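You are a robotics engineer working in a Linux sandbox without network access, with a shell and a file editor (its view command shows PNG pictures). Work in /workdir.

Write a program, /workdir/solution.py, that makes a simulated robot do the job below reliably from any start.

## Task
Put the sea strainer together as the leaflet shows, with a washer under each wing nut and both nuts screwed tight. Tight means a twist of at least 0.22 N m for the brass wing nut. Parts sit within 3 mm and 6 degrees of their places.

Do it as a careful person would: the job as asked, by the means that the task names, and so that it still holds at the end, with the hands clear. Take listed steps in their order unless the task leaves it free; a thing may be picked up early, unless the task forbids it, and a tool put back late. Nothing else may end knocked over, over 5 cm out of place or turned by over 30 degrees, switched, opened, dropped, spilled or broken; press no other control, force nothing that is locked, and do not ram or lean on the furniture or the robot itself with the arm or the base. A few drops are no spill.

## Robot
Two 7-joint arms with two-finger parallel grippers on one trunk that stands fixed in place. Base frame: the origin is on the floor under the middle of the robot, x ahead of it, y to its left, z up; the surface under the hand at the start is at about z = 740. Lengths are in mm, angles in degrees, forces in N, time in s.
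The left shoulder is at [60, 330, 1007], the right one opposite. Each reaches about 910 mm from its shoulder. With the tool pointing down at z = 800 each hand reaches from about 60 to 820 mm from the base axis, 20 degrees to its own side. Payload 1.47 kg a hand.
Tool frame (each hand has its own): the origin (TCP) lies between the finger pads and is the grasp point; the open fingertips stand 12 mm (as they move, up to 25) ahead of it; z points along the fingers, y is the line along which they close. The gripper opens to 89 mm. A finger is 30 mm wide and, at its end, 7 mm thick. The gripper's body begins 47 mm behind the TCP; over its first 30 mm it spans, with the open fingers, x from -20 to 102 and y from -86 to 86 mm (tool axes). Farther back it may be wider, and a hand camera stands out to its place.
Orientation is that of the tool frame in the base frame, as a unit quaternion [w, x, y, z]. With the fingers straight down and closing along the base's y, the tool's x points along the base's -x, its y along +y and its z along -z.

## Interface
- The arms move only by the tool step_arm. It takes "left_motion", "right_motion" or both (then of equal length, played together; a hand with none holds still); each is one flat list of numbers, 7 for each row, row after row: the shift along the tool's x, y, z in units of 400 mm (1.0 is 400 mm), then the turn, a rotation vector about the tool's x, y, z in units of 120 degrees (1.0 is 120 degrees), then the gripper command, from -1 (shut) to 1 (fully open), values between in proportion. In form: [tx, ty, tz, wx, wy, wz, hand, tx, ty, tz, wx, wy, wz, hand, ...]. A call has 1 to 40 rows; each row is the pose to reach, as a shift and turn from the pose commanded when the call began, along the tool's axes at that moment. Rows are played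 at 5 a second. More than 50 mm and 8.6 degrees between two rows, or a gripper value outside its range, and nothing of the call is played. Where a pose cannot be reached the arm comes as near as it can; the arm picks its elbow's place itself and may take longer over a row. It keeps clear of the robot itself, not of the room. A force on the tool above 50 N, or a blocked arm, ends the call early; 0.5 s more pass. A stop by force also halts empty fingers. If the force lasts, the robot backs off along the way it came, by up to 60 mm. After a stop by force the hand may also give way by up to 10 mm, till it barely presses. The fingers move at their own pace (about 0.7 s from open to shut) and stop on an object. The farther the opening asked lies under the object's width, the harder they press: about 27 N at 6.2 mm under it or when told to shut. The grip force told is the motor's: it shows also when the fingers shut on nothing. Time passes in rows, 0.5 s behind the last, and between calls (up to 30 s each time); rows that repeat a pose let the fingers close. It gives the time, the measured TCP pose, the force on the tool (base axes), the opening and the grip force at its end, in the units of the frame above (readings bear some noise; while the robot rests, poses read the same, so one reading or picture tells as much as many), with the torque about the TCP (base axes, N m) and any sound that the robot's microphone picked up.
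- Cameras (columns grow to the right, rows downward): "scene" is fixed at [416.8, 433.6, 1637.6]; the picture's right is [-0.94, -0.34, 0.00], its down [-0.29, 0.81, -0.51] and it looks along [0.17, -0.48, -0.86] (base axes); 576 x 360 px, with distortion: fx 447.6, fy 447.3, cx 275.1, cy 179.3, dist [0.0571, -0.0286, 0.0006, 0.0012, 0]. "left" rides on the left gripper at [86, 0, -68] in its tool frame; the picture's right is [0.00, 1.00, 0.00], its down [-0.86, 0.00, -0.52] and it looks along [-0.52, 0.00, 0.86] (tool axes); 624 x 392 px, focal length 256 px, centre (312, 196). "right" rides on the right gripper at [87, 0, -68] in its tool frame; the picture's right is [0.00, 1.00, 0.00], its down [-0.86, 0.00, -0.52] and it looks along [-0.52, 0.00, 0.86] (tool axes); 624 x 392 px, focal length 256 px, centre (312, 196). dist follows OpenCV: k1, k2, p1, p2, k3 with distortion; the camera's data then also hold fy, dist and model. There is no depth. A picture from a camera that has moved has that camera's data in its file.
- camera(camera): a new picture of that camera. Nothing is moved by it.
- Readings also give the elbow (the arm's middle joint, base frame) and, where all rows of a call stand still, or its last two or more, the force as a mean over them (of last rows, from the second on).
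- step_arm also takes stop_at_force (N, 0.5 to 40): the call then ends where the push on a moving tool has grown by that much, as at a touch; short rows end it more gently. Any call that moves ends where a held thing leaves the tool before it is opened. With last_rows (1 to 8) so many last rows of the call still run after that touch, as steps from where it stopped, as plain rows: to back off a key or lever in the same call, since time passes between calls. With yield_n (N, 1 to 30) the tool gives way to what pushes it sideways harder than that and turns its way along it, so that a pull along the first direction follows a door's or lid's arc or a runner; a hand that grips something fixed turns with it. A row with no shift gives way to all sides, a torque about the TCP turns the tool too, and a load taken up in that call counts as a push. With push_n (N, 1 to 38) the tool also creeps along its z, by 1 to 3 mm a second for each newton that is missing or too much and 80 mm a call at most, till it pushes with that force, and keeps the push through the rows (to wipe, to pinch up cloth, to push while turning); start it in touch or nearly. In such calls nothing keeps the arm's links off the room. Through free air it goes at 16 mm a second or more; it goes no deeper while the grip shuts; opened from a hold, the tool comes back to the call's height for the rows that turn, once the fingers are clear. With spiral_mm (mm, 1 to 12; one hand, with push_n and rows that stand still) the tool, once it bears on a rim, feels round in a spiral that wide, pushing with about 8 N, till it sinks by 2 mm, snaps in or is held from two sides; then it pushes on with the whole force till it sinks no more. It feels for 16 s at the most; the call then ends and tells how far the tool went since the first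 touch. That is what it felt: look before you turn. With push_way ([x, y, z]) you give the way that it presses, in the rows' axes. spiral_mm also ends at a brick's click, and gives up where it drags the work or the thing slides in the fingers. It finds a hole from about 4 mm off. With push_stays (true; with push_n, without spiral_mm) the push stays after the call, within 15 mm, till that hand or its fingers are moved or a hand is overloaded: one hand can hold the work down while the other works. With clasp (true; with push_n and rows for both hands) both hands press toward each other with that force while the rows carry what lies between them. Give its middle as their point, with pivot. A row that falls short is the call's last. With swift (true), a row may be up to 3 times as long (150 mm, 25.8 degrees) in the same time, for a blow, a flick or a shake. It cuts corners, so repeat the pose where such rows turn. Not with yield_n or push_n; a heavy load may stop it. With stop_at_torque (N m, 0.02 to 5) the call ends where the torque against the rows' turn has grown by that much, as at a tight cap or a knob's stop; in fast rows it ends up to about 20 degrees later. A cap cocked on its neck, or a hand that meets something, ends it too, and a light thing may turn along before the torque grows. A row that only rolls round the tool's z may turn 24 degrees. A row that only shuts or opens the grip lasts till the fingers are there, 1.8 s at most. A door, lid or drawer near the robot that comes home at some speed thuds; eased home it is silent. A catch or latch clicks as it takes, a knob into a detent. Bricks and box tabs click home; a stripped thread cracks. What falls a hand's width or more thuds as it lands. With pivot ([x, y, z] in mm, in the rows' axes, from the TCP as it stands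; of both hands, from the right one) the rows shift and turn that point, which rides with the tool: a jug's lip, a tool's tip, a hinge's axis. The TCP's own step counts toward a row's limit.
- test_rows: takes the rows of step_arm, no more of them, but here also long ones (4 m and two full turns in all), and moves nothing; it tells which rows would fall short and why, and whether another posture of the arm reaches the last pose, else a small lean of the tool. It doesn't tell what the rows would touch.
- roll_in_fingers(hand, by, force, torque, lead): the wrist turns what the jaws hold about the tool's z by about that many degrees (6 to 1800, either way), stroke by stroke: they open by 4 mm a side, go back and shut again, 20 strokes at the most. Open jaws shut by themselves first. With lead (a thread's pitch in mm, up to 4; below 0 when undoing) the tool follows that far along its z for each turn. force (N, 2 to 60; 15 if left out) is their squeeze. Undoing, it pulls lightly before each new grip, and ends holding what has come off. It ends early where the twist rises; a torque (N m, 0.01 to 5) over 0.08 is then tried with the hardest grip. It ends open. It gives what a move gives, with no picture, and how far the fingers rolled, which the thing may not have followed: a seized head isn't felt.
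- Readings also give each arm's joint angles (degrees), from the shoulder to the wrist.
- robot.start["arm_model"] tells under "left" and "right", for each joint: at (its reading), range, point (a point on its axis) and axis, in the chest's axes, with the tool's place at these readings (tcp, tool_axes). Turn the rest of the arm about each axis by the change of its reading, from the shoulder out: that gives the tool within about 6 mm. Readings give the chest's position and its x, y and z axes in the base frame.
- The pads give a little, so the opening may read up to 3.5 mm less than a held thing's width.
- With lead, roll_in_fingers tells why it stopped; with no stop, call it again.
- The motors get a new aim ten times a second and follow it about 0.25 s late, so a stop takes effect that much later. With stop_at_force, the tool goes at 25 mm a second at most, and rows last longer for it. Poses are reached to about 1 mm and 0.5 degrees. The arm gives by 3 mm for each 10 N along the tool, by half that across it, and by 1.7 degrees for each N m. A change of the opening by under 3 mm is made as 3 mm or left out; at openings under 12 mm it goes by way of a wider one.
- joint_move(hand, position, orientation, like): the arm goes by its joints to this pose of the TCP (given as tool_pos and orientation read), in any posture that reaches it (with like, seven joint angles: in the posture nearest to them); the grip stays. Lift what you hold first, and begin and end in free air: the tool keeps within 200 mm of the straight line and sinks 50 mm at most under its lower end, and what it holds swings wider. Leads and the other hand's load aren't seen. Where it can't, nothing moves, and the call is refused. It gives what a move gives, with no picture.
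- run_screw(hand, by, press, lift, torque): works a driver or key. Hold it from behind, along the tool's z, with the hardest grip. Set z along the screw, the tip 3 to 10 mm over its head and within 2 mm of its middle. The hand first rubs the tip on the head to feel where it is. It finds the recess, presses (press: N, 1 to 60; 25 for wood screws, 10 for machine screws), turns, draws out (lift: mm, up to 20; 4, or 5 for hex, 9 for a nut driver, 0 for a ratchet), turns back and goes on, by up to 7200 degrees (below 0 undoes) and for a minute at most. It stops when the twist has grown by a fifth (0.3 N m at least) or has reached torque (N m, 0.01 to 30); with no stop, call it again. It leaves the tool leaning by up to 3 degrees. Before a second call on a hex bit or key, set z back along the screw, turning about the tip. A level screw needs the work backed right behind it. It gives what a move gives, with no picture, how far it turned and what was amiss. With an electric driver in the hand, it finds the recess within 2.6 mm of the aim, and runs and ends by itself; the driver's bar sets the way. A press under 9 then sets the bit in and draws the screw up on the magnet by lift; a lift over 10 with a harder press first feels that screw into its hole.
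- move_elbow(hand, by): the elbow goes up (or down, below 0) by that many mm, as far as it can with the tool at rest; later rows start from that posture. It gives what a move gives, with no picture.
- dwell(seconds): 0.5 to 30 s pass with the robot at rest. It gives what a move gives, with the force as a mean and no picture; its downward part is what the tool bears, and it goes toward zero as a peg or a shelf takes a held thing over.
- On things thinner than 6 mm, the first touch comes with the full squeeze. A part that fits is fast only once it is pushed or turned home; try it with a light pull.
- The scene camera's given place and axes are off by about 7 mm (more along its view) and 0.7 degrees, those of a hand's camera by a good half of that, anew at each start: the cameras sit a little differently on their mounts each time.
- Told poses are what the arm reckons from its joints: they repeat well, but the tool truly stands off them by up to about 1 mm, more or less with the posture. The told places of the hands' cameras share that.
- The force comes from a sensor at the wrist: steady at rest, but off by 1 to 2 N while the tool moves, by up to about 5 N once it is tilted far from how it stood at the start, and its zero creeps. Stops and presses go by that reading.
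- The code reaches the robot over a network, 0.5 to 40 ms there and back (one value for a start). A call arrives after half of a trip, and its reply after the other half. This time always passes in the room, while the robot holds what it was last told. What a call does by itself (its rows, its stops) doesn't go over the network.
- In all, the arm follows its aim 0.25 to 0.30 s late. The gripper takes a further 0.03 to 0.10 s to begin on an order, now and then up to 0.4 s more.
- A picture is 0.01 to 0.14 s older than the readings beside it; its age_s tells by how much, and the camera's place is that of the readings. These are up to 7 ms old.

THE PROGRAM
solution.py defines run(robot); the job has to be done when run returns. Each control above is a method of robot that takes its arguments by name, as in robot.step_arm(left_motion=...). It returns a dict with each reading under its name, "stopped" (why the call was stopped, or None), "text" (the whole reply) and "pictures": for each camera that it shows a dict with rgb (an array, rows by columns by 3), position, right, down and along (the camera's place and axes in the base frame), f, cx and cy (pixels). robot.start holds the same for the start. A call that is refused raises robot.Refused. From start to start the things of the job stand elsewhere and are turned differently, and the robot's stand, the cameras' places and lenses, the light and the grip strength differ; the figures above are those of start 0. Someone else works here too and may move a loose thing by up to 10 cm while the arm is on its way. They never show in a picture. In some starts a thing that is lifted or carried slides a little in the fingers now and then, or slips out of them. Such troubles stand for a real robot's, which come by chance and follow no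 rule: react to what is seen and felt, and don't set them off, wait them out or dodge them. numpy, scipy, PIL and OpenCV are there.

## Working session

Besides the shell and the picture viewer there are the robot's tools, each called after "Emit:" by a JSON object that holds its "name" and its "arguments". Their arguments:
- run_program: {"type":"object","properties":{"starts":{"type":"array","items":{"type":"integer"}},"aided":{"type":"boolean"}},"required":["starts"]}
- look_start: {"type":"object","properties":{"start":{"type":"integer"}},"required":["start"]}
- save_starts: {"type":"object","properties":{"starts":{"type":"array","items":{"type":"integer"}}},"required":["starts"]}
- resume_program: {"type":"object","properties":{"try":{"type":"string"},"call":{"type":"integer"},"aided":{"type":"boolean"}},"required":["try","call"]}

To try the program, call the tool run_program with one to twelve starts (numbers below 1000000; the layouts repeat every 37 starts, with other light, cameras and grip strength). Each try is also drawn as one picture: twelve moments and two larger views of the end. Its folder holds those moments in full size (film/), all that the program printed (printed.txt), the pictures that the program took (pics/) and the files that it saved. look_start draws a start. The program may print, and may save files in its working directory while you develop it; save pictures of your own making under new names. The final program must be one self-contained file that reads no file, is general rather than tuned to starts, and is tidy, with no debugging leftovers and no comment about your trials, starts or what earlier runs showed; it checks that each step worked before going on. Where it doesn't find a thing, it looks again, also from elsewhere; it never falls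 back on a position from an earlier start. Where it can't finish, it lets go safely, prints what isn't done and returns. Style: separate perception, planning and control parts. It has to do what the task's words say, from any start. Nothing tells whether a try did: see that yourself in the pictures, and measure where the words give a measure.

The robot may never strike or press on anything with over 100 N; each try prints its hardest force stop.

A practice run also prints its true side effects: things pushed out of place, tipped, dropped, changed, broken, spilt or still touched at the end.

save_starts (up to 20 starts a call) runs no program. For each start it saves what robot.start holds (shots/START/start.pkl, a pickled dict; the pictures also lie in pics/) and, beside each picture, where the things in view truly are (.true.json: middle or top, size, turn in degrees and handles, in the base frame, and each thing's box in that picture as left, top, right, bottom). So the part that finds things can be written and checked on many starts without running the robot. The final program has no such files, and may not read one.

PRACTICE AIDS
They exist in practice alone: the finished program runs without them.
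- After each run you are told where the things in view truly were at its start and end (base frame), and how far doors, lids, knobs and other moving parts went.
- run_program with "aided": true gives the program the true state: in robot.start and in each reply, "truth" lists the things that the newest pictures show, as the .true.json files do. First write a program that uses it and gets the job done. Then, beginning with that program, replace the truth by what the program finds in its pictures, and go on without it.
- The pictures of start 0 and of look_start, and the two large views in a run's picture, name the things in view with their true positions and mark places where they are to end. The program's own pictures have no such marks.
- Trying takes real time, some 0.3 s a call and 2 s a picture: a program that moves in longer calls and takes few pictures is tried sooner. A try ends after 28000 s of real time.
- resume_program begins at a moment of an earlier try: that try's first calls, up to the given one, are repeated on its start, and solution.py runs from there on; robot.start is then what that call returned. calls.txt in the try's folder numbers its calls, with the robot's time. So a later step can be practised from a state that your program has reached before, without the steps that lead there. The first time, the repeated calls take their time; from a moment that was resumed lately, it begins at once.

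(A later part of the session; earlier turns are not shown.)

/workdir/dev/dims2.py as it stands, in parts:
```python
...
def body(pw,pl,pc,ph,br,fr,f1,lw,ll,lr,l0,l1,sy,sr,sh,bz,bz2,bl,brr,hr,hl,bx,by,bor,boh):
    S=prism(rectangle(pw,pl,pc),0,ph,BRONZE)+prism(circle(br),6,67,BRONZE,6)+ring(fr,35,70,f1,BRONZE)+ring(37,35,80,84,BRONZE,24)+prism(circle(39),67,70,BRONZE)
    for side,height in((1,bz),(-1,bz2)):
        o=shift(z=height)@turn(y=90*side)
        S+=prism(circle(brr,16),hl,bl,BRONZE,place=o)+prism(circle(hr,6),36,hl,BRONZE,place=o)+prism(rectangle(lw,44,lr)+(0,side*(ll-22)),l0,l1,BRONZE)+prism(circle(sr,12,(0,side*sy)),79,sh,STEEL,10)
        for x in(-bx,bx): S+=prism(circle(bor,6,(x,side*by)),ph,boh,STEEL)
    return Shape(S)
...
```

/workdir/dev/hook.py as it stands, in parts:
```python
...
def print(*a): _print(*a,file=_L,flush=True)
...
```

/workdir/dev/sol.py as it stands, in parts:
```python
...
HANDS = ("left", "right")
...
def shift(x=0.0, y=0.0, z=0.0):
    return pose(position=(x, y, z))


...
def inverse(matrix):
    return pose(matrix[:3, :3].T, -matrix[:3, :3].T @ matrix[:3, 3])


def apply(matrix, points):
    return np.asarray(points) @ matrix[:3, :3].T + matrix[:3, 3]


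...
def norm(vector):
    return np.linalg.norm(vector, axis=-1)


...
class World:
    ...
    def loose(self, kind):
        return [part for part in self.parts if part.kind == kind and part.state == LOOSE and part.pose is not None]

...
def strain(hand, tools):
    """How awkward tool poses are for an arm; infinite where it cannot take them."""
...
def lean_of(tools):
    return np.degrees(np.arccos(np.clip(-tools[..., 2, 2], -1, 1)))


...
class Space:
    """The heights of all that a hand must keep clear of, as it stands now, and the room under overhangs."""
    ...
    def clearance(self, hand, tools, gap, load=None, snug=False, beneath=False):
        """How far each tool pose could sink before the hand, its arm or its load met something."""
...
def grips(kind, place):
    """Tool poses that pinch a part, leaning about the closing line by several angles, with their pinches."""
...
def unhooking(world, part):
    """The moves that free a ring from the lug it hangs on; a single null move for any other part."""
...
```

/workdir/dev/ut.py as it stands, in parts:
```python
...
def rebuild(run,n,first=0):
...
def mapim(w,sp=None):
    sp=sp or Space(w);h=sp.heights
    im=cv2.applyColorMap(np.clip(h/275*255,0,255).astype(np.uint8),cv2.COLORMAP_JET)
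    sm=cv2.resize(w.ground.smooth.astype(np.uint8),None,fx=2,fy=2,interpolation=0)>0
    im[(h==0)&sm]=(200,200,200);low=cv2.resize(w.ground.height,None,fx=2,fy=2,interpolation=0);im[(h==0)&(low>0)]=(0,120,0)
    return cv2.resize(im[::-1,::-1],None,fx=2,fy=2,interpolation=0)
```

```bash
cd /workdir; cat src/p0_base.py src/p4_ctl.py; cat dev/t9.py dev/t11.py dev/drop.py
```

```text
"""Assemble the sea strainer: basket, seal, lid, yoke, two washers and two wing nuts.

Perception fits models of the parts to the pictures, planning picks a hand, a grip and a free way,
control plays the moves, and the job runs the leaflet's steps and checks each of them.
Lengths are in mm, angles in degrees; a pose is a 4 x 4 matrix in the base frame.
"""
import functools
import itertools
from collections import namedtuple
from dataclasses import dataclass, replace

import cv2
import numpy as np
from scipy.spatial.transform import Rotation

# ======================================================================================
# Geometry
# ======================================================================================

HANDS = ("left", "right")
TABLE_Z = 740.0
UP = np.array([0.0, 0.0, 1.0])


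def pose(rotation=np.eye(3), position=(0, 0, 0)):
    matrix = np.eye(4)
    matrix[:3, :3], matrix[:3, 3] = rotation, position
    return matrix


def shift(x=0.0, y=0.0, z=0.0):
    return pose(position=(x, y, z))


def turn(x=0.0, y=0.0, z=0.0):
    """The turn by a rotation vector."""
    return pose(cv2.Rodrigues(np.radians([x, y, z]))[0])


def turn_about(point, vector):
    return shift(*point) @ turn(*vector) @ shift(*-np.asarray(point))


def inverse(matrix):
    return pose(matrix[:3, :3].T, -matrix[:3, :3].T @ matrix[:3, 3])


def apply(matrix, points):
    return np.asarray(points) @ matrix[:3, :3].T + matrix[:3, 3]


def rotation_vector(matrix):
    return Rotation.from_matrix(matrix[:3, :3]).as_rotvec(degrees=True)


def norm(vector):
    return np.linalg.norm(vector, axis=-1)


def unit(vector):
    return vector / (norm(vector)[..., None] + 1e-12)


def bearing(vector):
    return float(np.degrees(np.arctan2(vector[1], vector[0])))


def tilt(matrix):
    """The angle between a pose's z axis and the upright."""
    return float(np.degrees(np.arccos(np.clip(matrix[2, 2], -1, 1))))


def wrap(angle, period=360.0):
    return (angle + period / 2) % period - period / 2


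def swing(source, target):
    """The rotation vector of the shortest turn from one direction to another."""
    axis = np.cross(source, target)
    return unit(axis) * np.degrees(np.arctan2(norm(axis), np.dot(source, target)))


def mean_pose(poses):
    attitude = Rotation.from_matrix([matrix[:3, :3] for matrix in poses]).mean()
    return pose(attitude.as_matrix(), np.mean([matrix[:3, 3] for matrix in poses], axis=0))


def ramp(value, low, high):
    return np.clip((value - low) / (high - low), 0, 1)


# ======================================================================================
# Models of the parts and of the gripper
# ======================================================================================

BRONZE, BRASS, STEEL, BLACK, BLUE, MESH = range(1, 7)

STUD_Y, STUD_TOP, LIP_TOP = 68.0, 117.0, 84.0
THREAD_PITCH = 1.25
LEAFLET_WIDTH, LEAFLET_LENGTH, LEAFLET_SLOPE = 420.0, 297.0, 60.0
LEAFLET_FACE = shift(z=4.0) @ turn(y=-LEAFLET_SLOPE)


class Shape:
    """A rigid thing as a union of convex solids, each given by its corners and its material."""

    def __init__(self, solids):
        self.points = np.vstack([corners for corners, _ in solids])
        self.materials = np.array([material for _, material in solids])
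        self.counts = np.array([len(corners) for corners, _ in solids])
        self.starts = np.cumsum(self.counts) - self.counts
        self.middle = (self.points.min(0) + self.points.max(0)) / 2
        self.radius = norm(self.points - self.middle).max()

    def cloud(self):
        """Points inside the shape, in such an order that any first few are spread evenly through it."""
        solids = np.split(self.points, self.starts[1:])
        inner = np.vstack([corners + share * (corners.mean(0) - corners) for corners in solids for share in (0.2, 0.6)])
        chosen, distances = [inner[0]], np.inf
        while len(chosen) < 160:
            distances = np.minimum(distances, norm(inner - chosen[-1]))
            chosen.append(inner[distances.argmax()])
        return np.array(chosen)


def circle(radius, sides=32, centre=(0, 0)):
    """A polygon that keeps as close to the circle as it can."""
    angles = np.linspace(0, 2 * np.pi, sides, endpoint=False)
    radius = radius * 3 / (1 + 2 * np.cos(np.pi / sides))
    return radius * np.c_[np.cos(angles), np.sin(angles)] + centre


def rectangle(width, length, corner=0.5):
    rim = circle(corner, 16)
    return rim + np.sign(rim + 1e-9) * (width / 2 - corner, length / 2 - corner)


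def prism(outline, low, high, material, layers=1, place=np.eye(4), top=None):
    top = outline if top is None else top
    rims = [np.c_[outline + (top - outline) * t, np.full(len(outline), low + (high - low) * t)]
            for t in np.linspace(0, 1, layers + 1)]
    return [(apply(place, np.vstack(pair)), material) for pair in zip(rims, rims[1:])]


def ring(outer, inner, low, high, material, sides=32, centre=(0, 0)):
    a, b = circle(outer, sides, centre), circle(inner, sides, centre)
    return [prism(np.array([a[i - 1], a[i], b[i], b[i - 1]]), low, high, material)[0] for i in range(sides)]


def box(x, y, z):
    return [(np.array(list(itertools.product(x, y, z)), float), BLACK)]


def body_shape():
    solids = prism(rectangle(90.5, 110.5, 2.5), 0, 6, BRONZE) + prism(circle(39.7), 6, 70, BRONZE, 6)
    solids += ring(48, 35, 70, 79.3, BRONZE) + ring(37, 35, 80, LIP_TOP, BRONZE, 24)
    for side, height in ((1, 49.0), (-1, 29.0)):
        outlet = shift(z=height) @ turn(y=90 * side)
        solids += prism(circle(11.6, 16), 51, 82, BRASS, place=outlet)
        solids += prism(circle(16.4, 6), 36, 51, BRASS, place=outlet)
        solids += prism(rectangle(24.4, 44, 10) + (0, side * 58), 69.8, 78.8, BRONZE)
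        solids += prism(circle(3.9, 12, (0, side * STUD_Y)), 79, STUD_TOP, STEEL, 10)
        for x in (-36, 36):
            solids += prism(circle(4.5, 6, (x, side * 46)), 6, 12, STEEL)
    return Shape(solids)


def yoke_shape():
    solids = ring(35, 26, 0, 8, BRONZE)
    for side in (1, -1):
        solids += ring(12, 4.8, 0, 8, BRONZE, 16, (0, side * STUD_Y))
        for x, y in (((-12, 12), (29, 63.2)), ((-12, -4.8), (60, STUD_Y)), ((4.8, 12), (60, STUD_Y))):
            solids.append((box(x, np.array(y) * side, (0, 8))[0][0], BRONZE))
    return Shape(solids)


def nut_shape():
    wing = np.array([(7.2, 1.6), (15.7, 6.1), (18.3, 14.3), (19.1, 17.3), (18.1, 20.3), (14.1, 21.6), (11, 20.5), (7, 9.9)])
    solids = ring(8.9, 3.8, 0, 11.3, BRASS, 14)
    for side in (1, -1):
        solids += prism(wing * (side, 1), -2.3, 2.3, BRASS, place=turn(x=90))
    return Shape(solids)


SHAPES = {
    "body": body_shape(),
    "basket": Shape(prism(circle(29.8), 0, 54, MESH, 5) + prism(circle(33.2), 54.5, 56, STEEL)
                    + prism(rectangle(7.6, 23.6, 1.5), 67.3, 85.3, BLACK, 2)),
    "seal": Shape(ring(45.8, 37.8, 0, 3.6, BLACK, 36)),
    "lid": Shape(prism(circle(32), 0, 7, BLUE) + prism(circle(45.8, 40), 7, 13, BLUE)
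                 + prism(circle(25), 13, 34.8, BLUE, 3, top=circle(22.7))),
    "yoke": yoke_shape(),
    "washer": Shape(ring(11.9, 4.7, 0, 1.6, STEEL, 18)),
    "nut": nut_shape(),
}

# The height of each part's foot over the body's foot, once it is in its place.
SEAT_HEIGHT = {"basket": 14.0, "seal": 80.0, "lid": 77.0, "yoke": 91.0, "washer": 99.0, "nut": 101.0}


def tip_reach(gap):
    """How far the fingertips stand ahead of the TCP at an opening."""
    return -29.7 + 55 * np.sqrt(1 - ((gap / 2 - 9) / 55) ** 2)


def finger_boxes(gap):
    """Boxes (x, y and z ranges in the tool frame) round the two fingers and their links."""
    tip, half, boxes = tip_reach(gap), gap / 2, []
    for side in (1, -1):
        boxes.append(((-15, 15), (side * half, side * (half + 7)), (tip - 8, tip)))
        boxes.append(((-15, 15), (side * half, side * (half + 12)), (tip - 38, tip - 8)))
        boxes.append(((-17, 17), (side * half, side * (half + 24)), (tip - 54, tip - 38)))
        boxes.append(((-17, 17), (side * min(half, 10), side * (half + 46)), (-80, tip - 54)))
    return boxes


PALM_BOXES = [((-24, 24), (-50, 50), (-75, -47)), ((-38, 38), (-50, 50), (-170, -75)),
              ((70, 107), (-18, 18), (-97, -58)), ((36, 80), (-10, 10), (-125, -85)),
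              ((-57, -33), (-18, 18), (-117, -74))]


# ======================================================================================
# Control: one arm
# ======================================================================================

class Setback(Exception):
    """A step did not go as planned; it may be tried again."""


class Unfinished(Exception):
    """The job cannot be taken any further."""


Load = namedtuple("Load", "part grip width")


def nearest_on(path, tool):
    """The pose on a path of straight pieces that lies nearest to a tool's place."""
    options = []
    for start, end in zip(path, path[1:]):
        way = end[:3, 3] - start[:3, 3]
        share = np.clip(np.dot(tool[:3, 3] - start[:3, 3], way) / (np.dot(way, way) + 1e-9), 0, 1)
        options.append(shift(*way * share) @ start @ turn(*rotation_vector(inverse(start) @ end) * share))
    return min(options, key=lambda option: norm(option[:3, 3] - tool[:3, 3]))


class Arm:
    """Plays moves on one arm and keeps its last readings, its commanded pose and what it holds."""

    def __init__(self, robot, hand, camera):
        self.robot, self.hand, self.camera = robot, hand, camera
        self.readings = robot.start
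        self.aim, self.gap_aim = self.tool, FULLY_OPEN
        self.load = None
        self.parked = False

    def _reading(self, name):
        return np.array(self.readings[f"{self.hand}_{name}"], float)

    @property
    def tool(self):
        w, x, y, z = self._reading("orientation")
        return pose(Rotation.from_quat([x, y, z, w]).as_matrix(), self._reading("tool_pos"))

    @property
    def gap(self):
        return float(self._reading("finger_gap"))

    @property
    def squeeze(self):
        return float(self._reading("grip_force"))

    @property
    def force(self):
        return self._reading("force")

    @property
    def twist(self):
        """The torque that works against a clockwise turn about the upright."""
        return float(self._reading("torque")[2])

    @property
    def joints(self):
        return self._reading("joint angles")

    @property
    def roll(self):
        """The commanded roll, on the same winding as the wrist's last joint."""
        wound = self.joints[6] + 180.0
        return wound + wrap(roll_of(self.hand, self.aim) - wound)

    @property
    def spare_turn(self):
        """How far the wrist can still turn clockwise."""
        return ROLL_RANGE[1] - self.roll if self.hand == "right" else self.roll - ROLL_RANGE[0]

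    @property
    def twisted(self):
        """Whether the arm has drifted far from the posture that plans count on: elbow up, wrist bent down."""
        return bool((abs(self.joints[[0, 2, 4]]) > (130, 80, 110)).any() or self.joints[5] < -15)

    def raise_elbow(self):
        for _ in range(3):
            before = self.joints
            if before[1] < 15 or not 35 < abs(before[2]) < 120:
                break
            self.readings = self.robot.move_elbow(hand=self.hand, by=150)
            self.aim = self.tool
            if abs(self.joints[2] - before[2]) < 3:
                break

    def untwist(self, tool):
        """Goes by the joints to a pose high beside the trunk, in the plain posture."""
        x, y, z, w = map(float, Rotation.from_matrix(tool[:3, :3]).as_quat())
        plain = [-22.0, -45.0, 0.0, 135.0, 0.0, 90.0, float(roll_of(self.hand, tool)) - 180.0]
        try:
            self.readings = self.robot.joint_move(hand=self.hand, position=tool[:3, 3].tolist(),
                                                  orientation=[w, x, y, z], like=plain)
        except self.robot.Refused:
            return
        self.aim = self.tool

    def view(self, picture=None):
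        picture = picture or self.robot.camera(camera=self.hand)["pictures"][self.hand]
        return View(picture, self.camera, self.tool, self.gap)

    def _rows(self, tools):
        rows, turned = [], np.zeros(3)
        for tool in tools:
            step = inverse(self.aim) @ tool
            vector = rotation_vector(step)
            way = unit(vector if norm(vector) > 1e-6 else turned)
            turned = min((vector + laps * 360 * way for laps in (0, 1, -1)), key=lambda option: norm(option - turned))
            rows += [*(step[:3, 3] / 400), *(turned / 120), np.clip(self.gap_aim / 44.5 - 1, -1, 1)]
        return {f"{self.hand}_motion": [float(value) for value in rows]}

    def steps(self, legs, pace):
        """Cuts legs, each a list of poses, into rows of even length."""
        rows, last = [], self.aim
        for leg in legs:
            knots = [last] + list(leg)
            moves = [(b[:3, 3] - a[:3, 3], rotation_vector(inverse(a) @ b)) for a, b in zip(knots, knots[1:])]
            ends = np.cumsum([max(norm(way) / pace, norm(vector) / 8.0, 1e-9) for way, vector in moves])
            if ends[-1] > 1e-3:
                count = int(np.ceil(ends[-1]))
                for mark in np.interp(np.linspace(0, ends[-1], count + 1)[1:], np.r_[0, ends], np.arange(len(knots))):
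                    i = min(int(mark), len(moves) - 1)
                    rows.append(shift(*moves[i][0] * (mark - i)) @ knots[i] @ turn(*moves[i][1] * (mark - i)))
            last = knots[-1]
        return rows or [last]

    def play(self, tools, **options):
        """Plays rows; returns whether a touch or a twist that was asked to end them did so."""
        self.parked = False
        resumed = 0
        while tools:
            chunk = tools[:40 if norm(rotation_vector(inverse(self.aim) @ tools[:21][-1])) < 80 or len(tools) < 21 else 20]
            try:
                self.readings = self.robot.step_arm(**self._rows(chunk), **options)
            except self.robot.Refused as refusal:
                raise Setback(f"a move was refused: {refusal}") from refusal
            stop = self.readings["stopped"]
            if stop and "row's line" in stop:
                self.aim = nearest_on([self.aim] + chunk, self.tool)
            else:
                self.aim = self.tool if stop or norm(self.tool[:3, 3] - chunk[-1][:3, 3]) > 8 else chunk[-1]
            if stop and "left the tool" in stop:
                if self.load and not self.holds():
                    raise Setback(f"the {self.load.part.kind} slipped out of the fingers")
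                resumed += 1
                if resumed > 6:
                    raise Setback("the hand keeps stopping")
                reached = np.argmin([norm(tool[:3, 3] - self.aim[:3, 3]) + norm(rotation_vector(inverse(tool) @ self.aim))
                                     for tool in chunk])
                tools = self.steps([[tools[reached]]], 25.0) + tools[reached + 1:]
            elif stop and ("asked" in stop or "spiral_mm" in options and "limit" not in stop):
                return True
            elif stop:
                raise Setback(f"the {self.hand} arm was stopped: {stop}")
            else:
                tools = tools[len(chunk):]
        return False

    def holds(self):
        return self.gap > 0.5 * self.load.width and self.squeeze > 0.3

    def reaches(self, legs):
        rows = self.steps(legs, 150.0)
        rows = rows[::-max(len(rows) // 12, 1)][::-1]
        return "fall short" not in self.robot.test_rows(**self._rows(rows))["text"]

    def follow(self, legs, pace=45.0):
        goal = legs[-1][-1]
        self.play(self.steps(legs, pace))
        miss, self.aim = inverse(goal) @ self.tool, self.tool
        if norm(miss[:3, 3]) > 8 or norm(rotation_vector(miss)) > 5:
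            raise Setback(f"the {self.hand} arm fell short of its pose")

    def move(self, goal, pace=25.0):
        self.follow([[goal]], pace)

    def lower(self, goal, force=4.0, pace=2.5, last=4.0):
        """Goes straight to a pose, the last millimetres very slowly; returns whether it touched on the way."""
        way = goal[:3, 3] - self.aim[:3, 3]
        rows = self.steps([[shift(*-unit(way) * min(last, norm(way))) @ goal]], pace)
        count = int(np.ceil(min(last, norm(way)) / 0.9))
        rows += [shift(*(rows[-1][:3, 3] - goal[:3, 3]) * share) @ goal for share in np.linspace(1, 0, count + 1)[1:]]
        return self.play(rows, stop_at_force=force)

    def set_gap(self, gap):
        self.gap_aim = gap
        self.play([self.aim] * 2)

    def press(self, tools, force, **options):
        """Plays rows while pressing straight down."""
        way = [float(value) for value in -self.aim[2, :3]]
        self.play(tools, push_n=force, push_way=way, **options)
        self.aim = shift(z=-0.3 * force) @ self.tool

    def spin_rows(self, angle, pace, sink=0.0):
        count = int(np.ceil(abs(angle) / pace))
        return [self.aim @ shift(z=sink * share) @ turn(z=angle * share) for share in np.linspace(0, 1, count + 1)[1:]]

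    def wind_up(self, tight):
        """Turns clockwise, at last in small steps, till the half-closed fingers hold a twist at rest."""
        rest, place = self.twist, self.tool[:3, 3]
        self.play(self.spin_rows(self.spare_turn - 30, 2.5), stop_at_torque=0.8 * tight)
        while self.twist - rest < tight or self.gap < self.gap_aim - 3:
            if self.spare_turn < 5 or norm(self.tool[:3, 3] - place) > 3.0:
                return False
            self.play(self.spin_rows(4.0, 2.0))
        return True
from ut import *
import collections
run,n,kind=sys.argv[1],int(sys.argv[2]),sys.argv[3]
w=rebuild(run,n)
parts=w.loose(kind); part=min(parts,key=lambda p:norm(p.middle-w.body[:3,3])) if len(sys.argv)<5 else parts[int(sys.argv[4])]
print(inverse(w.body)@part.pose, apply(inverse(w.body),part.middle))
sp=Space(w,part);t=time.time()
op=list(grips(kind,part.pose));print(len(op),time.time()-t)
mv=unhooking(w,part);print('moves',len(mv))
C=collections.Counter();best=[]
for tool,p in op:
  for h in HANDS:
    if not np.isfinite(strain(h,tool)): C['strain']+=1;continue
    if not np.isfinite(strain(h,shift(z=45)@mv[-1]@tool)): C['strain2']+=1;continue
    o=min(p.opening,p.width+9)
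    c=sp.clearance(h,tool,o,snug=True)
    j=[float(np.min(sp.clearance(h,m@tool,p.width,snug=True,beneath=True))) for m in mv]
    best.append((c,h,apply(inverse(w.body),tool[:3,3]),float(lean_of(tool)),p.width,min(j),np.array(p.point)))
    C['entry' if c<-2.5 else 'jam' if jams(sp,h,tool,replace(p,opening=o),mv) else 'ok']+=1
print(C)
for b in sorted(best,key=lambda b:-b[0])[:25]: print(b)
print(len(plans(w,part,None,lambda h,t:0)))
cv2.imwrite('../v/m.png',mapim(w,sp))
from ut import *
for a in sys.argv[1:]:
    run,n,kind,*i=a.split(':');w=rebuild(run,int(n))
    parts=w.loose(kind); part=parts[int(i[0])] if i else min(parts,key=lambda p:norm(p.middle-w.body[:3,3]))
    t=time.time();P=plans(w,part,1 if kind in('nut','washer') else None,lambda h,t:0)
    print(a,part.middle,'tilt %.0f'%tilt(part.pose),len(P),'%.1fs'%(time.time()-t))
    for p in P[:5]: print('  ',p.hand,apply(inverse(w.body),p.tool[:3,3]),'ln%.0f w%.0f o%.0f d%.0f c%.0f'%(lean_of(p.tool),p.pinch.width,p.pinch.opening,p.pinch.depth,p.cost),p.seats)
    cv2.imwrite('../v/m.png',mapim(w,Space(w,part)))
# practice only: lets each part go once on its way over the body
_D=dict(kinds=['seal','yoke','nut','lid'],done=set(),rng=None,on=False,radius=100,stop='nut')
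_S.limit=1400
_lu=Job.line_up
def _line(s,arm,stud):
    _D['on']=True
    try: return _lu(s,arm,stud)
    finally: _D['on']=False
Job.line_up=_line
_fo=Arm.follow
def _follow2(s,legs,pace=45.0):
    k=s.load and s.load.part.kind
    if not(_D['on'] and k in _D['kinds'] and k not in _D['done']): return _fo(s,legs,pace)
    if _D['rng'] is None: _D['rng']=np.random.default_rng(int(abs(s.robot.start['left_tool_pos'][0])*1000))
    rows=s.steps(legs,8.0);c=_S.job.world.body[:2,3]
    at=np.array([apply(r@s.load.grip,SHAPES[k].middle) for r in rows]);d=norm(at[:,:2]-c)
    want=_D['rng'].uniform(8,_D['radius']+(20 if k in('nut','washer') else 0))
    ok=np.flatnonzero((d<want)&(at[:,2]>TABLE_Z+100))
    if not len(ok): return _fo(s,legs,pace)
    _D['done'].add(k);i=ok[0]
    _fo(s,[rows[:i+1]],pace);s.set_gap(min(s.load.width+10,89));_p('DROP',k,'at',at[i]-(*c,TABLE_Z))
    s.gap_aim=0;s.play([shift(z=12)@s.aim]*3);_D['rep']=k
    raise Setback('dropped on purpose')
Arm.follow=_follow2
def _rep(r,s,arm):
    if _D.get('rep'):
        T=[t for t in _S.truth if _KIND.get(t['name'])==_D['rep']]
        if T: _p('LANDED',_D.pop('rep'),f'v{_S.n-1}',[(np.array(t['centre'])-s.world.body[:3,3],t['tilt'],t['yaw']) for t in T])
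_wrap(Job,'look',_rep)
_in=Job.install
def _inst(s,*a):
    _S.limit=_S.calls+260
    try: return _in(s,*a)
    finally: _S.limit=5000
Job.install=_inst
def _asm(s):
    s.survey()
    for a in (('basket',),('seal',),('lid',),('yoke',),('washer',1),('washer',-1),('nut',1)):
        try: s.install(*a)
        except Unfinished as e: _p('Stopped FAILED',e);return
        if a[0]==_D['stop']: break
Job.assemble=_asm
```

```bash
cd /workdir; cat src/p2_world.py; cd dev; python t11.py 037_start150:21:seal 037_start151:21:seal 037_start152:23:seal
```

```text
# ======================================================================================
# Perception: what is known of the bench
# ======================================================================================

LOOSE, HELD, SEATED = "loose", "held", "seated"
GRID_CORNER, GRID_SHAPE, GRID_CELL = np.array([170.0, -750.0]), (200, 300), 5.0
FOUND_SCORE, KEPT_SCORE = 0.58, 0.45


class Ground:
    """An upper bound on the height of unknown things, cut down along each ray that runs free."""

    LEVELS = (0, 12, 25, 45, 70, 100, 135, 170, 205, 240)
    LOW, TALLEST = 30.0, 275.0

    def __init__(self):
        self.cells = GRID_CORNER + GRID_CELL * (np.dstack(np.indices(GRID_SHAPE)) + 0.5)
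        self.height = np.full(GRID_SHAPE, self.TALLEST, np.float32)
        self.viewed = np.zeros(GRID_SHAPE, bool)
        self.leaflet = np.zeros(GRID_SHAPE, bool)
        self.bare_looks = np.zeros(GRID_SHAPE)
        self.marked_looks = np.zeros(GRID_SHAPE)

    @property
    def smooth(self):
        """Where the top is bare and shows no edge of a rest or the like."""
        return (self.bare_looks > 0) & (self.marked_looks <= 0.2 * self.bare_looks)

    def add_leaflet(self, foot):
        """Sets the heights where the leaflet leans; no later view changes them."""
        behind, aside = np.moveaxis((self.cells - foot[:2, 3]) @ foot[:2, :2], -1, 0)
        slope = np.radians(LEAFLET_SLOPE)
        self.leaflet = (behind > -3) & (behind < LEAFLET_LENGTH * np.cos(slope) + 12) & (abs(aside) < LEAFLET_WIDTH / 2 + 6)
        self.height[self.leaflet] = np.clip(behind * np.tan(slope) + 10, self.LOW + 1, self.TALLEST)[self.leaflet]
        self.viewed |= self.leaflet

    def carve(self, view, models):
        known = np.zeros(view.fingers.shape, np.uint8)
        for kind, place in models:
            fill_hull(known, view.project(apply(place, SHAPES[kind].points)), 1)
        known = grow(known > 0, 4)
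        table = self._large_patches(view.table | known, 4000)
        tall = self._hulls(self._large_patches(view.pale & ~known & ~view.fingers, 1200))
        bench = np.zeros(table.shape, np.uint8)
        if table.any():
            fill_hull(bench, cv2.findNonZero((table & ~view.fingers).view(np.uint8))[:, 0], 1)
        free = ~grow(~(table | ((bench == 0) & ~grow(tall, 6))) | view.fingers, 1)
        for level in self.LEVELS:
            unsure = (self.height > level) & ~self.leaflet
            pixels = view.project(np.c_[self.cells[unsure], np.full(unsure.sum(), TABLE_Z + level)])
            self.height[unsure] = np.where(look_up(free, pixels, False), level, self.height[unsure])
        points = np.dstack([self.cells, np.full(GRID_SHAPE, TABLE_Z)])
        pixels = view.project(points)
        self.viewed |= look_up(~view.fingers, pixels, False)
        bare = look_up(view.table & table & ~grow(known | view.fingers, 5), pixels, False)
        bare &= norm(points - view.place[:3, 3]) < 2 * view.focal
        self.bare_looks += bare
        self.marked_looks += bare & look_up(self._marks(view), pixels, False)

    @staticmethod
    def _large_patches(mask, area):
        mask = grow(~grow(~mask, 1), 1)
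        _, labels, stats, _ = cv2.connectedComponentsWithStats(mask.view(np.uint8))
        return mask & (stats[:, cv2.CC_STAT_AREA] > area)[labels]

    @staticmethod
    def _hulls(mask):
        filled = np.zeros(mask.shape, np.uint8)
        for contour in cv2.findContours(grow(mask, 2).view(np.uint8), cv2.RETR_EXTERNAL, cv2.CHAIN_APPROX_SIMPLE)[0]:
            fill_hull(filled, contour[:, 0], 1)
        return filled > 0

    @staticmethod
    def _marks(view):
        shade = np.log(view.rgb.mean(2) + 8)
        detail = abs(cv2.GaussianBlur(shade, (0, 0), 1.0) - cv2.GaussianBlur(shade, (0, 0), 2.5))
        return grow(detail > max(0.012, 7 * np.median(detail)), 2)


class Part:
    """A loose part of the strainer; its pose is None while its place is not known."""

    def __init__(self, kind):
        self.kind, self.state = kind, LOOSE
        self.pose, self.score, self.views = None, 0.0, []
        self.last_place = None
        self.failed_grips, self.misses = [], 0
        self.stud, self.inspected = None, False

    @property
    def middle(self):
        return apply(self.pose, SHAPES[self.kind].middle)

    def put(self, place, score=1.0, views=()):
        self.pose, self.score, self.views = place, score, list(views)
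        self.last_place = self.middle

    def forget(self):
        self.state, self.pose, self.views, self.inspected = LOOSE, None, [], False


class World:
    """The body, the parts and the ground, kept up to date with every view."""

    def __init__(self):
        self.cameras = {hand: Camera() for hand in HANDS}
        self.ground = Ground()
        self.body, self.body_rating, self.leaflet = None, 0.0, None
        self.parts = [Part(kind) for kind in ("yoke", "lid", "basket", "seal", "nut", "nut", "washer", "washer")]
        self.ruled_out, self.hints = [], {}

    def models(self, skip=None):
        known = [(part.kind, part.pose) for part in self.parts if part.pose is not None and part is not skip]
        return known if self.body is None else [("body", self.body)] + known

    def seat(self, kind, stud=None, body=None):
        """Where a part belongs; stud is +1 or -1 for the parts that go on a stud."""
        return (self.body if body is None else body) @ shift(0, (stud or 0) * STUD_Y, SEAT_HEIGHT[kind])

    def loose(self, kind):
        return [part for part in self.parts if part.kind == kind and part.state == LOOSE and part.pose is not None]

    def missing(self, kind):
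        return [part for part in self.parts if part.kind == kind and part.pose is None]

    def seated(self, kind, stud=None):
        return next((part for part in self.parts if (part.kind, part.state, part.stud) == (kind, SEATED, stud)), None)

    def near_seat(self, part, stud):
        """Whether a part lies so near its place that it may have fallen into it."""
        offset = inverse(self.seat(part.kind, stud)) @ part.pose
        return norm(offset[:2, 3]) < 8 and -8 < offset[2, 3] < 14 and tilt(offset) < 15

    def by_body(self, point, within=105.0):
        return norm(point[:2] - self.body[:2, 3]) < within

    def distrust(self, part):
        """Gives up what was taken for a part, so that the search for it goes on elsewhere."""
        self.ruled_out.append((part.kind, part.middle, np.inf))
        part.forget()

    def best_hint(self, kind):
        """The place where something most like a part was seen most often since the last asking, or None."""
        hints = self.hints.pop(kind, [])
        return max((place for _, place in hints), default=None,
                   key=lambda place: sum(score ** 2 for score, other in hints if norm(other - place) < 30))

    def spot_body(self, view):
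        """Takes the body's pose from this view if it shows it better than any before."""
        for found in search(view, "body", []):
            if found.score * found.seen > max(self.body_rating, 0.12) and found.ground > 0.4:
                self.body, self.body_rating = found.pose, found.score * found.seen
        self.ground.carve(view, self.models())

    def body_in(self, view):
        """The body's pose as this view shows it, which takes out the small errors of the arm's posture."""
        found = fit([view], "body", self.body, (0.8, 0.8, 0.3, 0.01, 0.01, 0.3), self.models()[1:], 4.0)
        return found.pose if found.score > 0.35 else self.body

    def update(self, view):
        for part in self.parts:
            if part.state == LOOSE and part.pose is not None:
                self._follow(part, view)
        for kind in dict.fromkeys(part.kind for part in self.parts):
            self._discover(kind, view)
        self.ground.carve(view, self.models())

    @staticmethod
    def _unsunk(kind, place, view):
        """Draws a pose that lies partly under the bench top back along the camera's ray."""
        ray = view.place[:3, 3] - place[:3, 3]
        sunk = max(TABLE_Z - apply(place, SHAPES[kind].points)[:, 2].min(), 0)
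        return shift(*ray * min(sunk, 3.0) / ray[2]) @ place

    def _follow(self, part, view):
        """Refines a known part's pose, or gives the part up for lost where the view shows it is not there."""
        kind, others, middle = part.kind, self.models(part), part.middle
        here = match(view, kind, part.pose, others, 3.0)
        scale = view.scale(middle)
        if here is None or here.seen < 0.45 or scale < 0.45:
            return
        best_scale = max((earlier.scale(middle) for earlier in part.views), default=0.0)
        if scale < 0.6 * best_scale:
            if here.fill < 0.08 and here.seen > 0.8 and scale > 0.7:
                part.forget()
            return
        level = max(apply(part.pose, SHAPES[kind].points)[:, 2].min(), TABLE_Z)
        guesses = [part.pose] + best_resting_poses(view, kind, accounted_for(view, others, self.leaflet), middle, level)
        reach = np.clip(4 * scale, 3, 8)
        fits = sorted((fit([view], kind, guess, LOOSE_SPREADS[kind], others, reach) for guess in guesses),
                      key=merit, reverse=True)
        if fits[0].score < KEPT_SCORE:
            if here.seen > 0.65 or here.fill < 0.15:
                self.ruled_out.append((kind, middle, scale))
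                part.forget()
            return
        views = sorted(part.views, key=lambda earlier: -earlier.scale(middle))[:2] + [view]
        if len(views) > 1:
            joint = max((fit(views, kind, found.pose, LOOSE_SPREADS[kind], others, 3.0) for found in fits[:3]),
                        key=lambda found: found.score)
            if fit([view], kind, joint.pose, (0.3,) * 6, others, 2.0).score > fits[0].score - 0.08:
                part.put(self._unsunk(kind, joint.pose, view), joint.score, views)
                return
        part.put(self._unsunk(kind, fits[0].pose, view), fits[0].score, [view])

    def _discover(self, kind, view):
        """Searches the view for parts of a kind that are missing or were only poorly seen."""
        def open_parts():
            return sorted((part for part in self.parts if part.kind == kind and part.state == LOOSE
                           and (part.pose is None or part.score < 0.7)), key=lambda part: part.pose is not None)

        def plausible(point):
            return not any(ruled == kind and norm(point[:2] - place[:2]) < 25 and view.scale(point) < 0.7 * scale
                           for ruled, place, scale in self.ruled_out)

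        if not open_parts():
            return
        for found in search(view, kind, self.models(), self.leaflet, plausible):
            if found.score > FOUND_SCORE and found.seen > 0.55 and found.ground > 0.5 and open_parts():
                part = open_parts()[0]
                if part.pose is None or found.score > part.score + 0.15:
                    part.put(found.pose, found.score, [view])
            elif found.score > 0.3 and found.seen > 0.7 and found.ground > 0.4:
                self.hints.setdefault(kind, []).append((found.score, apply(found.pose, SHAPES[kind].middle)))

    def find_askew(self, part, views, near):
        """Searches views from several sides for a part that may not lie flat on the bench."""
        hunch = self.seat(part.kind) if part.pose is None else part.pose
        found = locate(views, part.kind, self.models(part), near, hunch)
        if found.score > FOUND_SCORE + 0.14 * (part.kind == "washer") and found.seen > 0.35:
            part.put(found.pose, found.score, views[-4:])

    def in_hand(self, part, view, grip):
        """Fits a held part, which is expected at the pose grip in the tool's frame."""
        others, pads = self.models(part), shift(z=20.0)

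        def attempt(change, spreads=(3.0, 0.5, 1.0, 1.0, 5.0, 3.0)):
            guess = view.tool @ pads @ change @ inverse(pads) @ grip
            return fit([view], part.kind, guess, spreads, others, 7.0, view.tool)

        best = attempt(np.eye(4))
        if part.kind == "basket":
            steady = attempt(np.eye(4), (0.5, 0.3, 1.0, 0.3, 0.5, 1.0))
            best = steady if steady.score > best.score - 0.05 else best
        if best.score < 0.7:
            changes = [shift(x=x, z=z) for x, z in ((6, 0), (-6, 0), (0, 4), (12, 0), (-12, 0))]
            changes += [turn(y=angle) for angle in (12, -12, 28, -28)]
            rolls = {"nut": (25, -25, 70, -70, 110, -110), "seal": (6, -6, 12, -12)}.get(part.kind, ())
            changes += [turn(x=angle) for angle in rolls]
            other = max(map(attempt, changes), key=lambda found: found.score)
            best = other if other.score > best.score + 0.08 else best
        return best

    def on_seat(self, part, view, guess):
        """Fits a part that was let go on the body; returns the fit and its pose in its seat's frame."""
        body = self.body_in(view)
        spreads = (2.0, 2.0, 2.0, 0.5, 0.5, 5.0) if part.kind == "basket" else (2.0, 2.0, 2.0, 2.0, 2.0, 5.0)
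        if part.stud:
            spreads = (0.4, 0.4, 3.0, 2.0, 2.0, 15.0)
        found = fit([view], part.kind, body @ inverse(self.body) @ guess, spreads, self.models(part), 6.0)
        return found, inverse(self.seat(part.kind, part.stud, body)) @ found.pose


def sits(kind, offset):
    """Whether a part at this pose in its seat's frame is in its place."""
    aside, high, lean = {"nut": (2.0, 13.0, 12.0), "washer": (2.0, 6.0, 15.0)}.get(kind, (2.8, 2.5, 5.0))
    turned = abs(wrap(bearing(offset[:3, 0]), 180)) if kind == "basket" else 0.0
    return norm(offset[:2, 3]) < aside and -5 < offset[2, 3] < high and tilt(offset) < lean and turned < 5


def rides(offset):
    """Whether a seal at this pose in its seat's frame may lie on the lip instead of round it."""
    return 1.3 < norm(offset[:2, 3]) < 9 and norm(offset[:2, 3]) + offset[2, 3] > 2.3
037_start150:21:seal [568.   16.7 783.8] tilt 79 0 1.7s
037_start151:21:seal [570.5  66.3 784.9] tilt 78 11 1.7s
   left [ 11.4  42.1 106.5] ln12 w4 o13 d2 c403 False
   right [ 11.4  42.1 106.5] ln12 w4 o13 d2 c403 False
   left [-24.7  44.3 102.5] ln20 w4 o13 d2 c405 False
   right [-24.7  44.3 102.5] ln20 w4 o13 d2 c405 False
   right [-24.7  44.3 102.5] ln20 w4 o13 d2 c406 False
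037_start152:23:seal [668.9 -31.1 784.5] tilt 79 4 1.5s
   right [-20.5  42.4 103.4] ln19 w4 o13 d2 c405 False
   right [38.1 61.3 77.8] ln14 w4 o13 d9 c405 False
   left [-20.5  42.4 103.4] ln19 w4 o13 d2 c416 False
   left [-20.5  42.4 103.4] ln19 w4 o13 d2 c418 False
```

```bash
cd /workdir/dev; cat > t12.py <<'E'
from ut import *
import collections, sol
run,n,kind=sys.argv[1],int(sys.argv[2]),sys.argv[3]
w=rebuild(run,n)
parts=w.loose(kind); part=min(parts,key=lambda p:norm(p.middle-w.body[:3,3]))
print(inverse(w.body)@part.pose, apply(inverse(w.body),part.middle))
sp=Space(w,part)
iow=sol.in_its_own_way
sol.in_its_own_way=lambda *a:False
op=list(sol.grips(kind,part.pose));print(len(op))
mv=unhooking(w,part)
rows=[]
for tool,p in op:
  if p.width>5: continue
  pt=apply(inverse(w.body)@part.pose,p.point)
  if abs(pt[0])<25: continue
  for h in HANDS:
    s=max(strain(h,tool),strain(h,shift(z=45)@mv[-1]@tool))
    if not np.isfinite(s): continue
    o=p.width+9
    c=sp.clearance(h,tool,o,snug=True); c2=sp.clearance(h,tool,p.opening,snug=True)
    j=min(float(np.min(sp.clearance(h,m@tool,p.width,snug=True,beneath=True))) for m in mv)
    rows.append((round(float(c),1),round(float(c2),1),h,pt.round(0),round(float(lean_of(tool))),p.depth,round(j,1),iow(kind,part.pose,tool,p.opening),iow(kind,part.pose,tool,o),round(float(s))))
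for r in sorted(rows,key=lambda r:-r[0])[:25]: print(r)
cv2.imwrite('../v/m.png',mapim(w,sp))
E
python t12.py 037_start150 21 seal; python t12.py 037_start151 21 seal; head -30 ut.py
```

```text
[[-0.8  0.5 -0.2 -1.1]
 [-0.2 -0.1  1.  54.9]
 [ 0.5  0.9  0.2 43.7]
 [ 0.   0.   0.   1. ]] [-1.4 56.7 44. ]
1464
(-10.2, -11.1, 'left', array([28., 56., 73.]), 14, 2.0, -7.3, False, False, 11)
(-10.2, -11.1, 'left', array([28., 56., 73.]), 14, 2.0, -7.3, False, False, 9)
(-10.2, -11.1, 'right', array([28., 56., 73.]), 14, 2.0, -7.3, False, False, 12)
(-10.9, -11.8, 'left', array([28., 56., 73.]), 11, 2.0, -9.7, False, False, 3)
(-10.9, -11.8, 'left', array([28., 56., 73.]), 11, 2.0, -9.7, False, False, 0)
(-10.9, -11.8, 'right', array([28., 56., 73.]), 11, 2.0, -9.7, False, False, 0)
(-11.8, -17.3, 'left', array([-30.,  46.,  73.]), 11, 2.0, -10.5, False, False, 2)
(-11.8, -17.3, 'left', array([-30.,  46.,  73.]), 11, 2.0, -10.5, False, False, 0)
(-11.8, -17.3, 'right', array([-30.,  46.,  73.]), 11, 2.0, -10.5, False, False, 0)
(-12.7, -13.6, 'left', array([28., 56., 73.]), 14, 2.0, -11.4, False, False, 3)
(-12.7, -13.6, 'left', array([28., 56., 73.]), 14, 2.0, -11.4, False, False, 0)
(-12.7, -13.6, 'right', array([28., 56., 73.]), 14, 2.0, -11.4, False, False, 0)
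(-13.0, -20.4, 'left', array([28., 56., 73.]), 19, 9.0, -11.7, False, False, 4)
(-13.0, -20.4, 'left', array([28., 56., 73.]), 19, 9.0, -11.7, False, False, 0)
(-13.0, -20.4, 'right', array([28., 56., 73.]), 19, 9.0, -11.7, False, False, 0)
(-13.5, -19.0, 'left', array([-30.,  46.,  73.]), 14, 2.0, -12.2, False, False, 1)
(-13.5, -19.0, 'left', array([-30.,  46.,  73.]), 14, 2.0, -12.2, False, False, 0)
(-13.5, -19.0, 'right', array([-30.,  46.,  73.]), 14, 2.0, -12.2, False, False, 0)
(-13.6, -16.1, 'left', array([-30.,  46.,  73.]), 19, 2.0, -10.7, False, False, 3)
(-13.6, -16.1, 'right', array([-30.,  46.,  73.]), 19, 2.0, -10.7, False, False, 5)
(-13.6, -16.1, 'left', array([-30.,  46.,  73.]), 19, 2.0, -10.7, False, False, 0)
(-13.6, -16.1, 'right', array([-30.,  46.,  73.]), 19, 2.0, -10.7, False, False, 0)
(-14.1, -15.8, 'left', array([-30.,  46.,  73.]), 14, 2.0, -10.6, False, False, 2)
(-14.1, -15.8, 'left', array([-30.,  46.,  73.]), 14, 2.0, -10.6, False, False, 0)
(-14.1, -15.8, 'right', array([-30.,  46.,  73.]), 14, 2.0, -10.6, False, False, 0)
[[-1.  -0.3  0.   0.6]
 [ 0.1 -0.2  1.  54.3]
 [-0.2  0.9  0.2 44.5]
 [ 0.   0.   0.   1. ]] [ 0.6 56.1 44.9]
1464
(-10.4, -16.1, 'left', array([-29.,  51.,  74.]), 12, 2.0, -9.1, False, False, 6)
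(-10.4, -16.1, 'right', array([-29.,  51.,  74.]), 12, 2.0, -9.1, False, False, 4)
(-10.4, -16.1, 'left', array([-29.,  51.,  74.]), 12, 2.0, -9.1, False, False, 0)
(-10.4, -16.1, 'right', array([-29.,  51.,  74.]), 12, 2.0, -9.1, False, False, 0)
(-10.4, -15.6, 'left', array([-29.,  51.,  74.]), 46, 2.0, -5.0, False, False, 32)
(-10.5, -15.6, 'left', array([-35.,  53.,  66.]), 46, 2.0, -5.1, False, False, 34)
(-10.6, -13.1, 'right', array([-29.,  51.,  74.]), 20, 2.0, -7.6, False, False, 1)
(-10.6, -14.1, 'right', array([-29.,  51.,  74.]), 28, 2.0, -6.8, False, False, 9)
(-10.6, -14.9, 'right', array([-29.,  51.,  74.]), 37, 2.0, -5.9, False, False, 22)
(-10.6, -13.1, 'left', array([-29.,  51.,  74.]), 20, 2.0, -7.6, False, False, 0)
(-10.6, -13.1, 'right', array([-29.,  51.,  74.]), 20, 2.0, -7.6, False, False, 0)
(-10.6, -14.1, 'left', array([-29.,  51.,  74.]), 28, 2.0, -6.8, False, False, 2)
(-10.6, -14.1, 'right', array([-29.,  51.,  74.]), 28, 2.0, -6.8, False, False, 8)
(-10.6, -14.9, 'left', array([-29.,  51.,  74.]), 37, 2.0, -5.9, False, False, 14)
(-10.6, -14.9, 'right', array([-29.,  51.,  74.]), 37, 2.0, -5.9, False, False, 20)
(-11.2, -16.9, 'right', array([30., 49., 73.]), 12, 2.0, -9.8, False, False, 5)
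(-11.2, -16.9, 'left', array([30., 49., 73.]), 12, 2.0, -9.8, False, False, 0)
(-11.2, -16.9, 'right', array([30., 49., 73.]), 12, 2.0, -9.8, False, False, 0)
(-11.3, -13.9, 'left', array([30., 49., 73.]), 20, 2.0, -8.4, False, False, 23)
(-11.3, -15.3, 'left', array([30., 49., 73.]), 15, 2.0, -9.1, False, False, 0)
(-11.3, -15.3, 'right', array([30., 49., 73.]), 15, 2.0, -9.1, False, False, 16)
(-11.3, -13.9, 'left', array([30., 49., 73.]), 20, 2.0, -8.4, False, False, 17)
(-12.2, -16.5, 'right', array([-35.,  53.,  66.]), 37, 2.0, -7.5, False, False, 23)
(-12.2, -16.5, 'left', array([-35.,  53.,  66.]), 37, 2.0, -7.5, False, False, 16)
(-12.2, -16.5, 'right', array([-35.,  53.,  66.]), 37, 2.0, -7.5, False, False, 21)
import sys,pickle,json,glob,time,os; sys.path[:0]=['/workdir/dev']
from sol import *
np.set_printoptions(precision=1,suppress=True,linewidth=200)
KIND={'strainer basket':'basket','lid seal':'seal','clear lid':'lid','lid yoke':'yoke','steel washer':'washer','brass wing nut':'nut'}
def toolpose(st,h):
    q=st[h+'_orientation'];return pose(Rotation.from_quat([q[1],q[2],q[3],q[0]]).as_matrix(),st[h+'_tool_pos'])
def draw(view,models,scale=1.5,txt=None):
    im=cv2.resize(view.rgb[...,::-1].astype(np.uint8),None,fx=scale,fy=scale,interpolation=cv2.INTER_CUBIC)
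    lab=paint(view,models,(-.5+.5/scale,)*2,np.array(im.shape[1::-1]),scale)
    e=(lab!=np.roll(lab,1,0))|(lab!=np.roll(lab,1,1));im[e]=(0,0,255)
    f=cv2.resize(view.fingers.astype(np.uint8),im.shape[1::-1]);im[(f!=np.roll(f,1,0))|(f!=np.roll(f,1,1))]=(0,255,0)
    if txt: cv2.putText(im,txt,(4,16),0,.55,(255,0,255),2)
    return im
def sheet(ims,cols,out='/workdir/v/m.png'):
    ims=list(ims)
    while len(ims)%cols: ims.append(ims[0]*0)
    cv2.imwrite(out,np.vstack([np.hstack(ims[i:i+cols]) for i in range(0,len(ims),cols)]))
def mid(k,P): return apply(P,SHAPES[k].middle)
def rundir(tag): return sorted(glob.glob(f'/workdir/runs/{tag}*'))[-1]
def loadview(run,n,cam=None):
    d=pickle.load(open(f'{rundir(run)}/w{n:03d}.pkl','rb'))
    if cam is None:
        cam=Camera();cam.correction=d['corr'];cam.calibrated=d['cal'];cam.table_colour=d['tint']
    v=View(d['pic'],cam,d['tool'],d['gap']);v.d=d;v.n=n;return v
def terr(kind,P,truth):
    T=[t for t in truth if KIND.get(t['name'])==kind];m=mid(kind,P);s=f'{m} tl{tilt(P):.0f}'
    if not T: return s
    t=min(T,key=lambda t:norm(m-t['centre']));yaw=bearing(P[:3,0])+(90 if kind in('yoke','basket') else 0)
    return s+f" | err{m-t['centre']} tl{t['tilt']}"+(f" dyaw{wrap(yaw-t['yaw'],180):.1f}" if kind in('yoke','basket','nut') else '')
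def rebuild(run,n,first=0):
```

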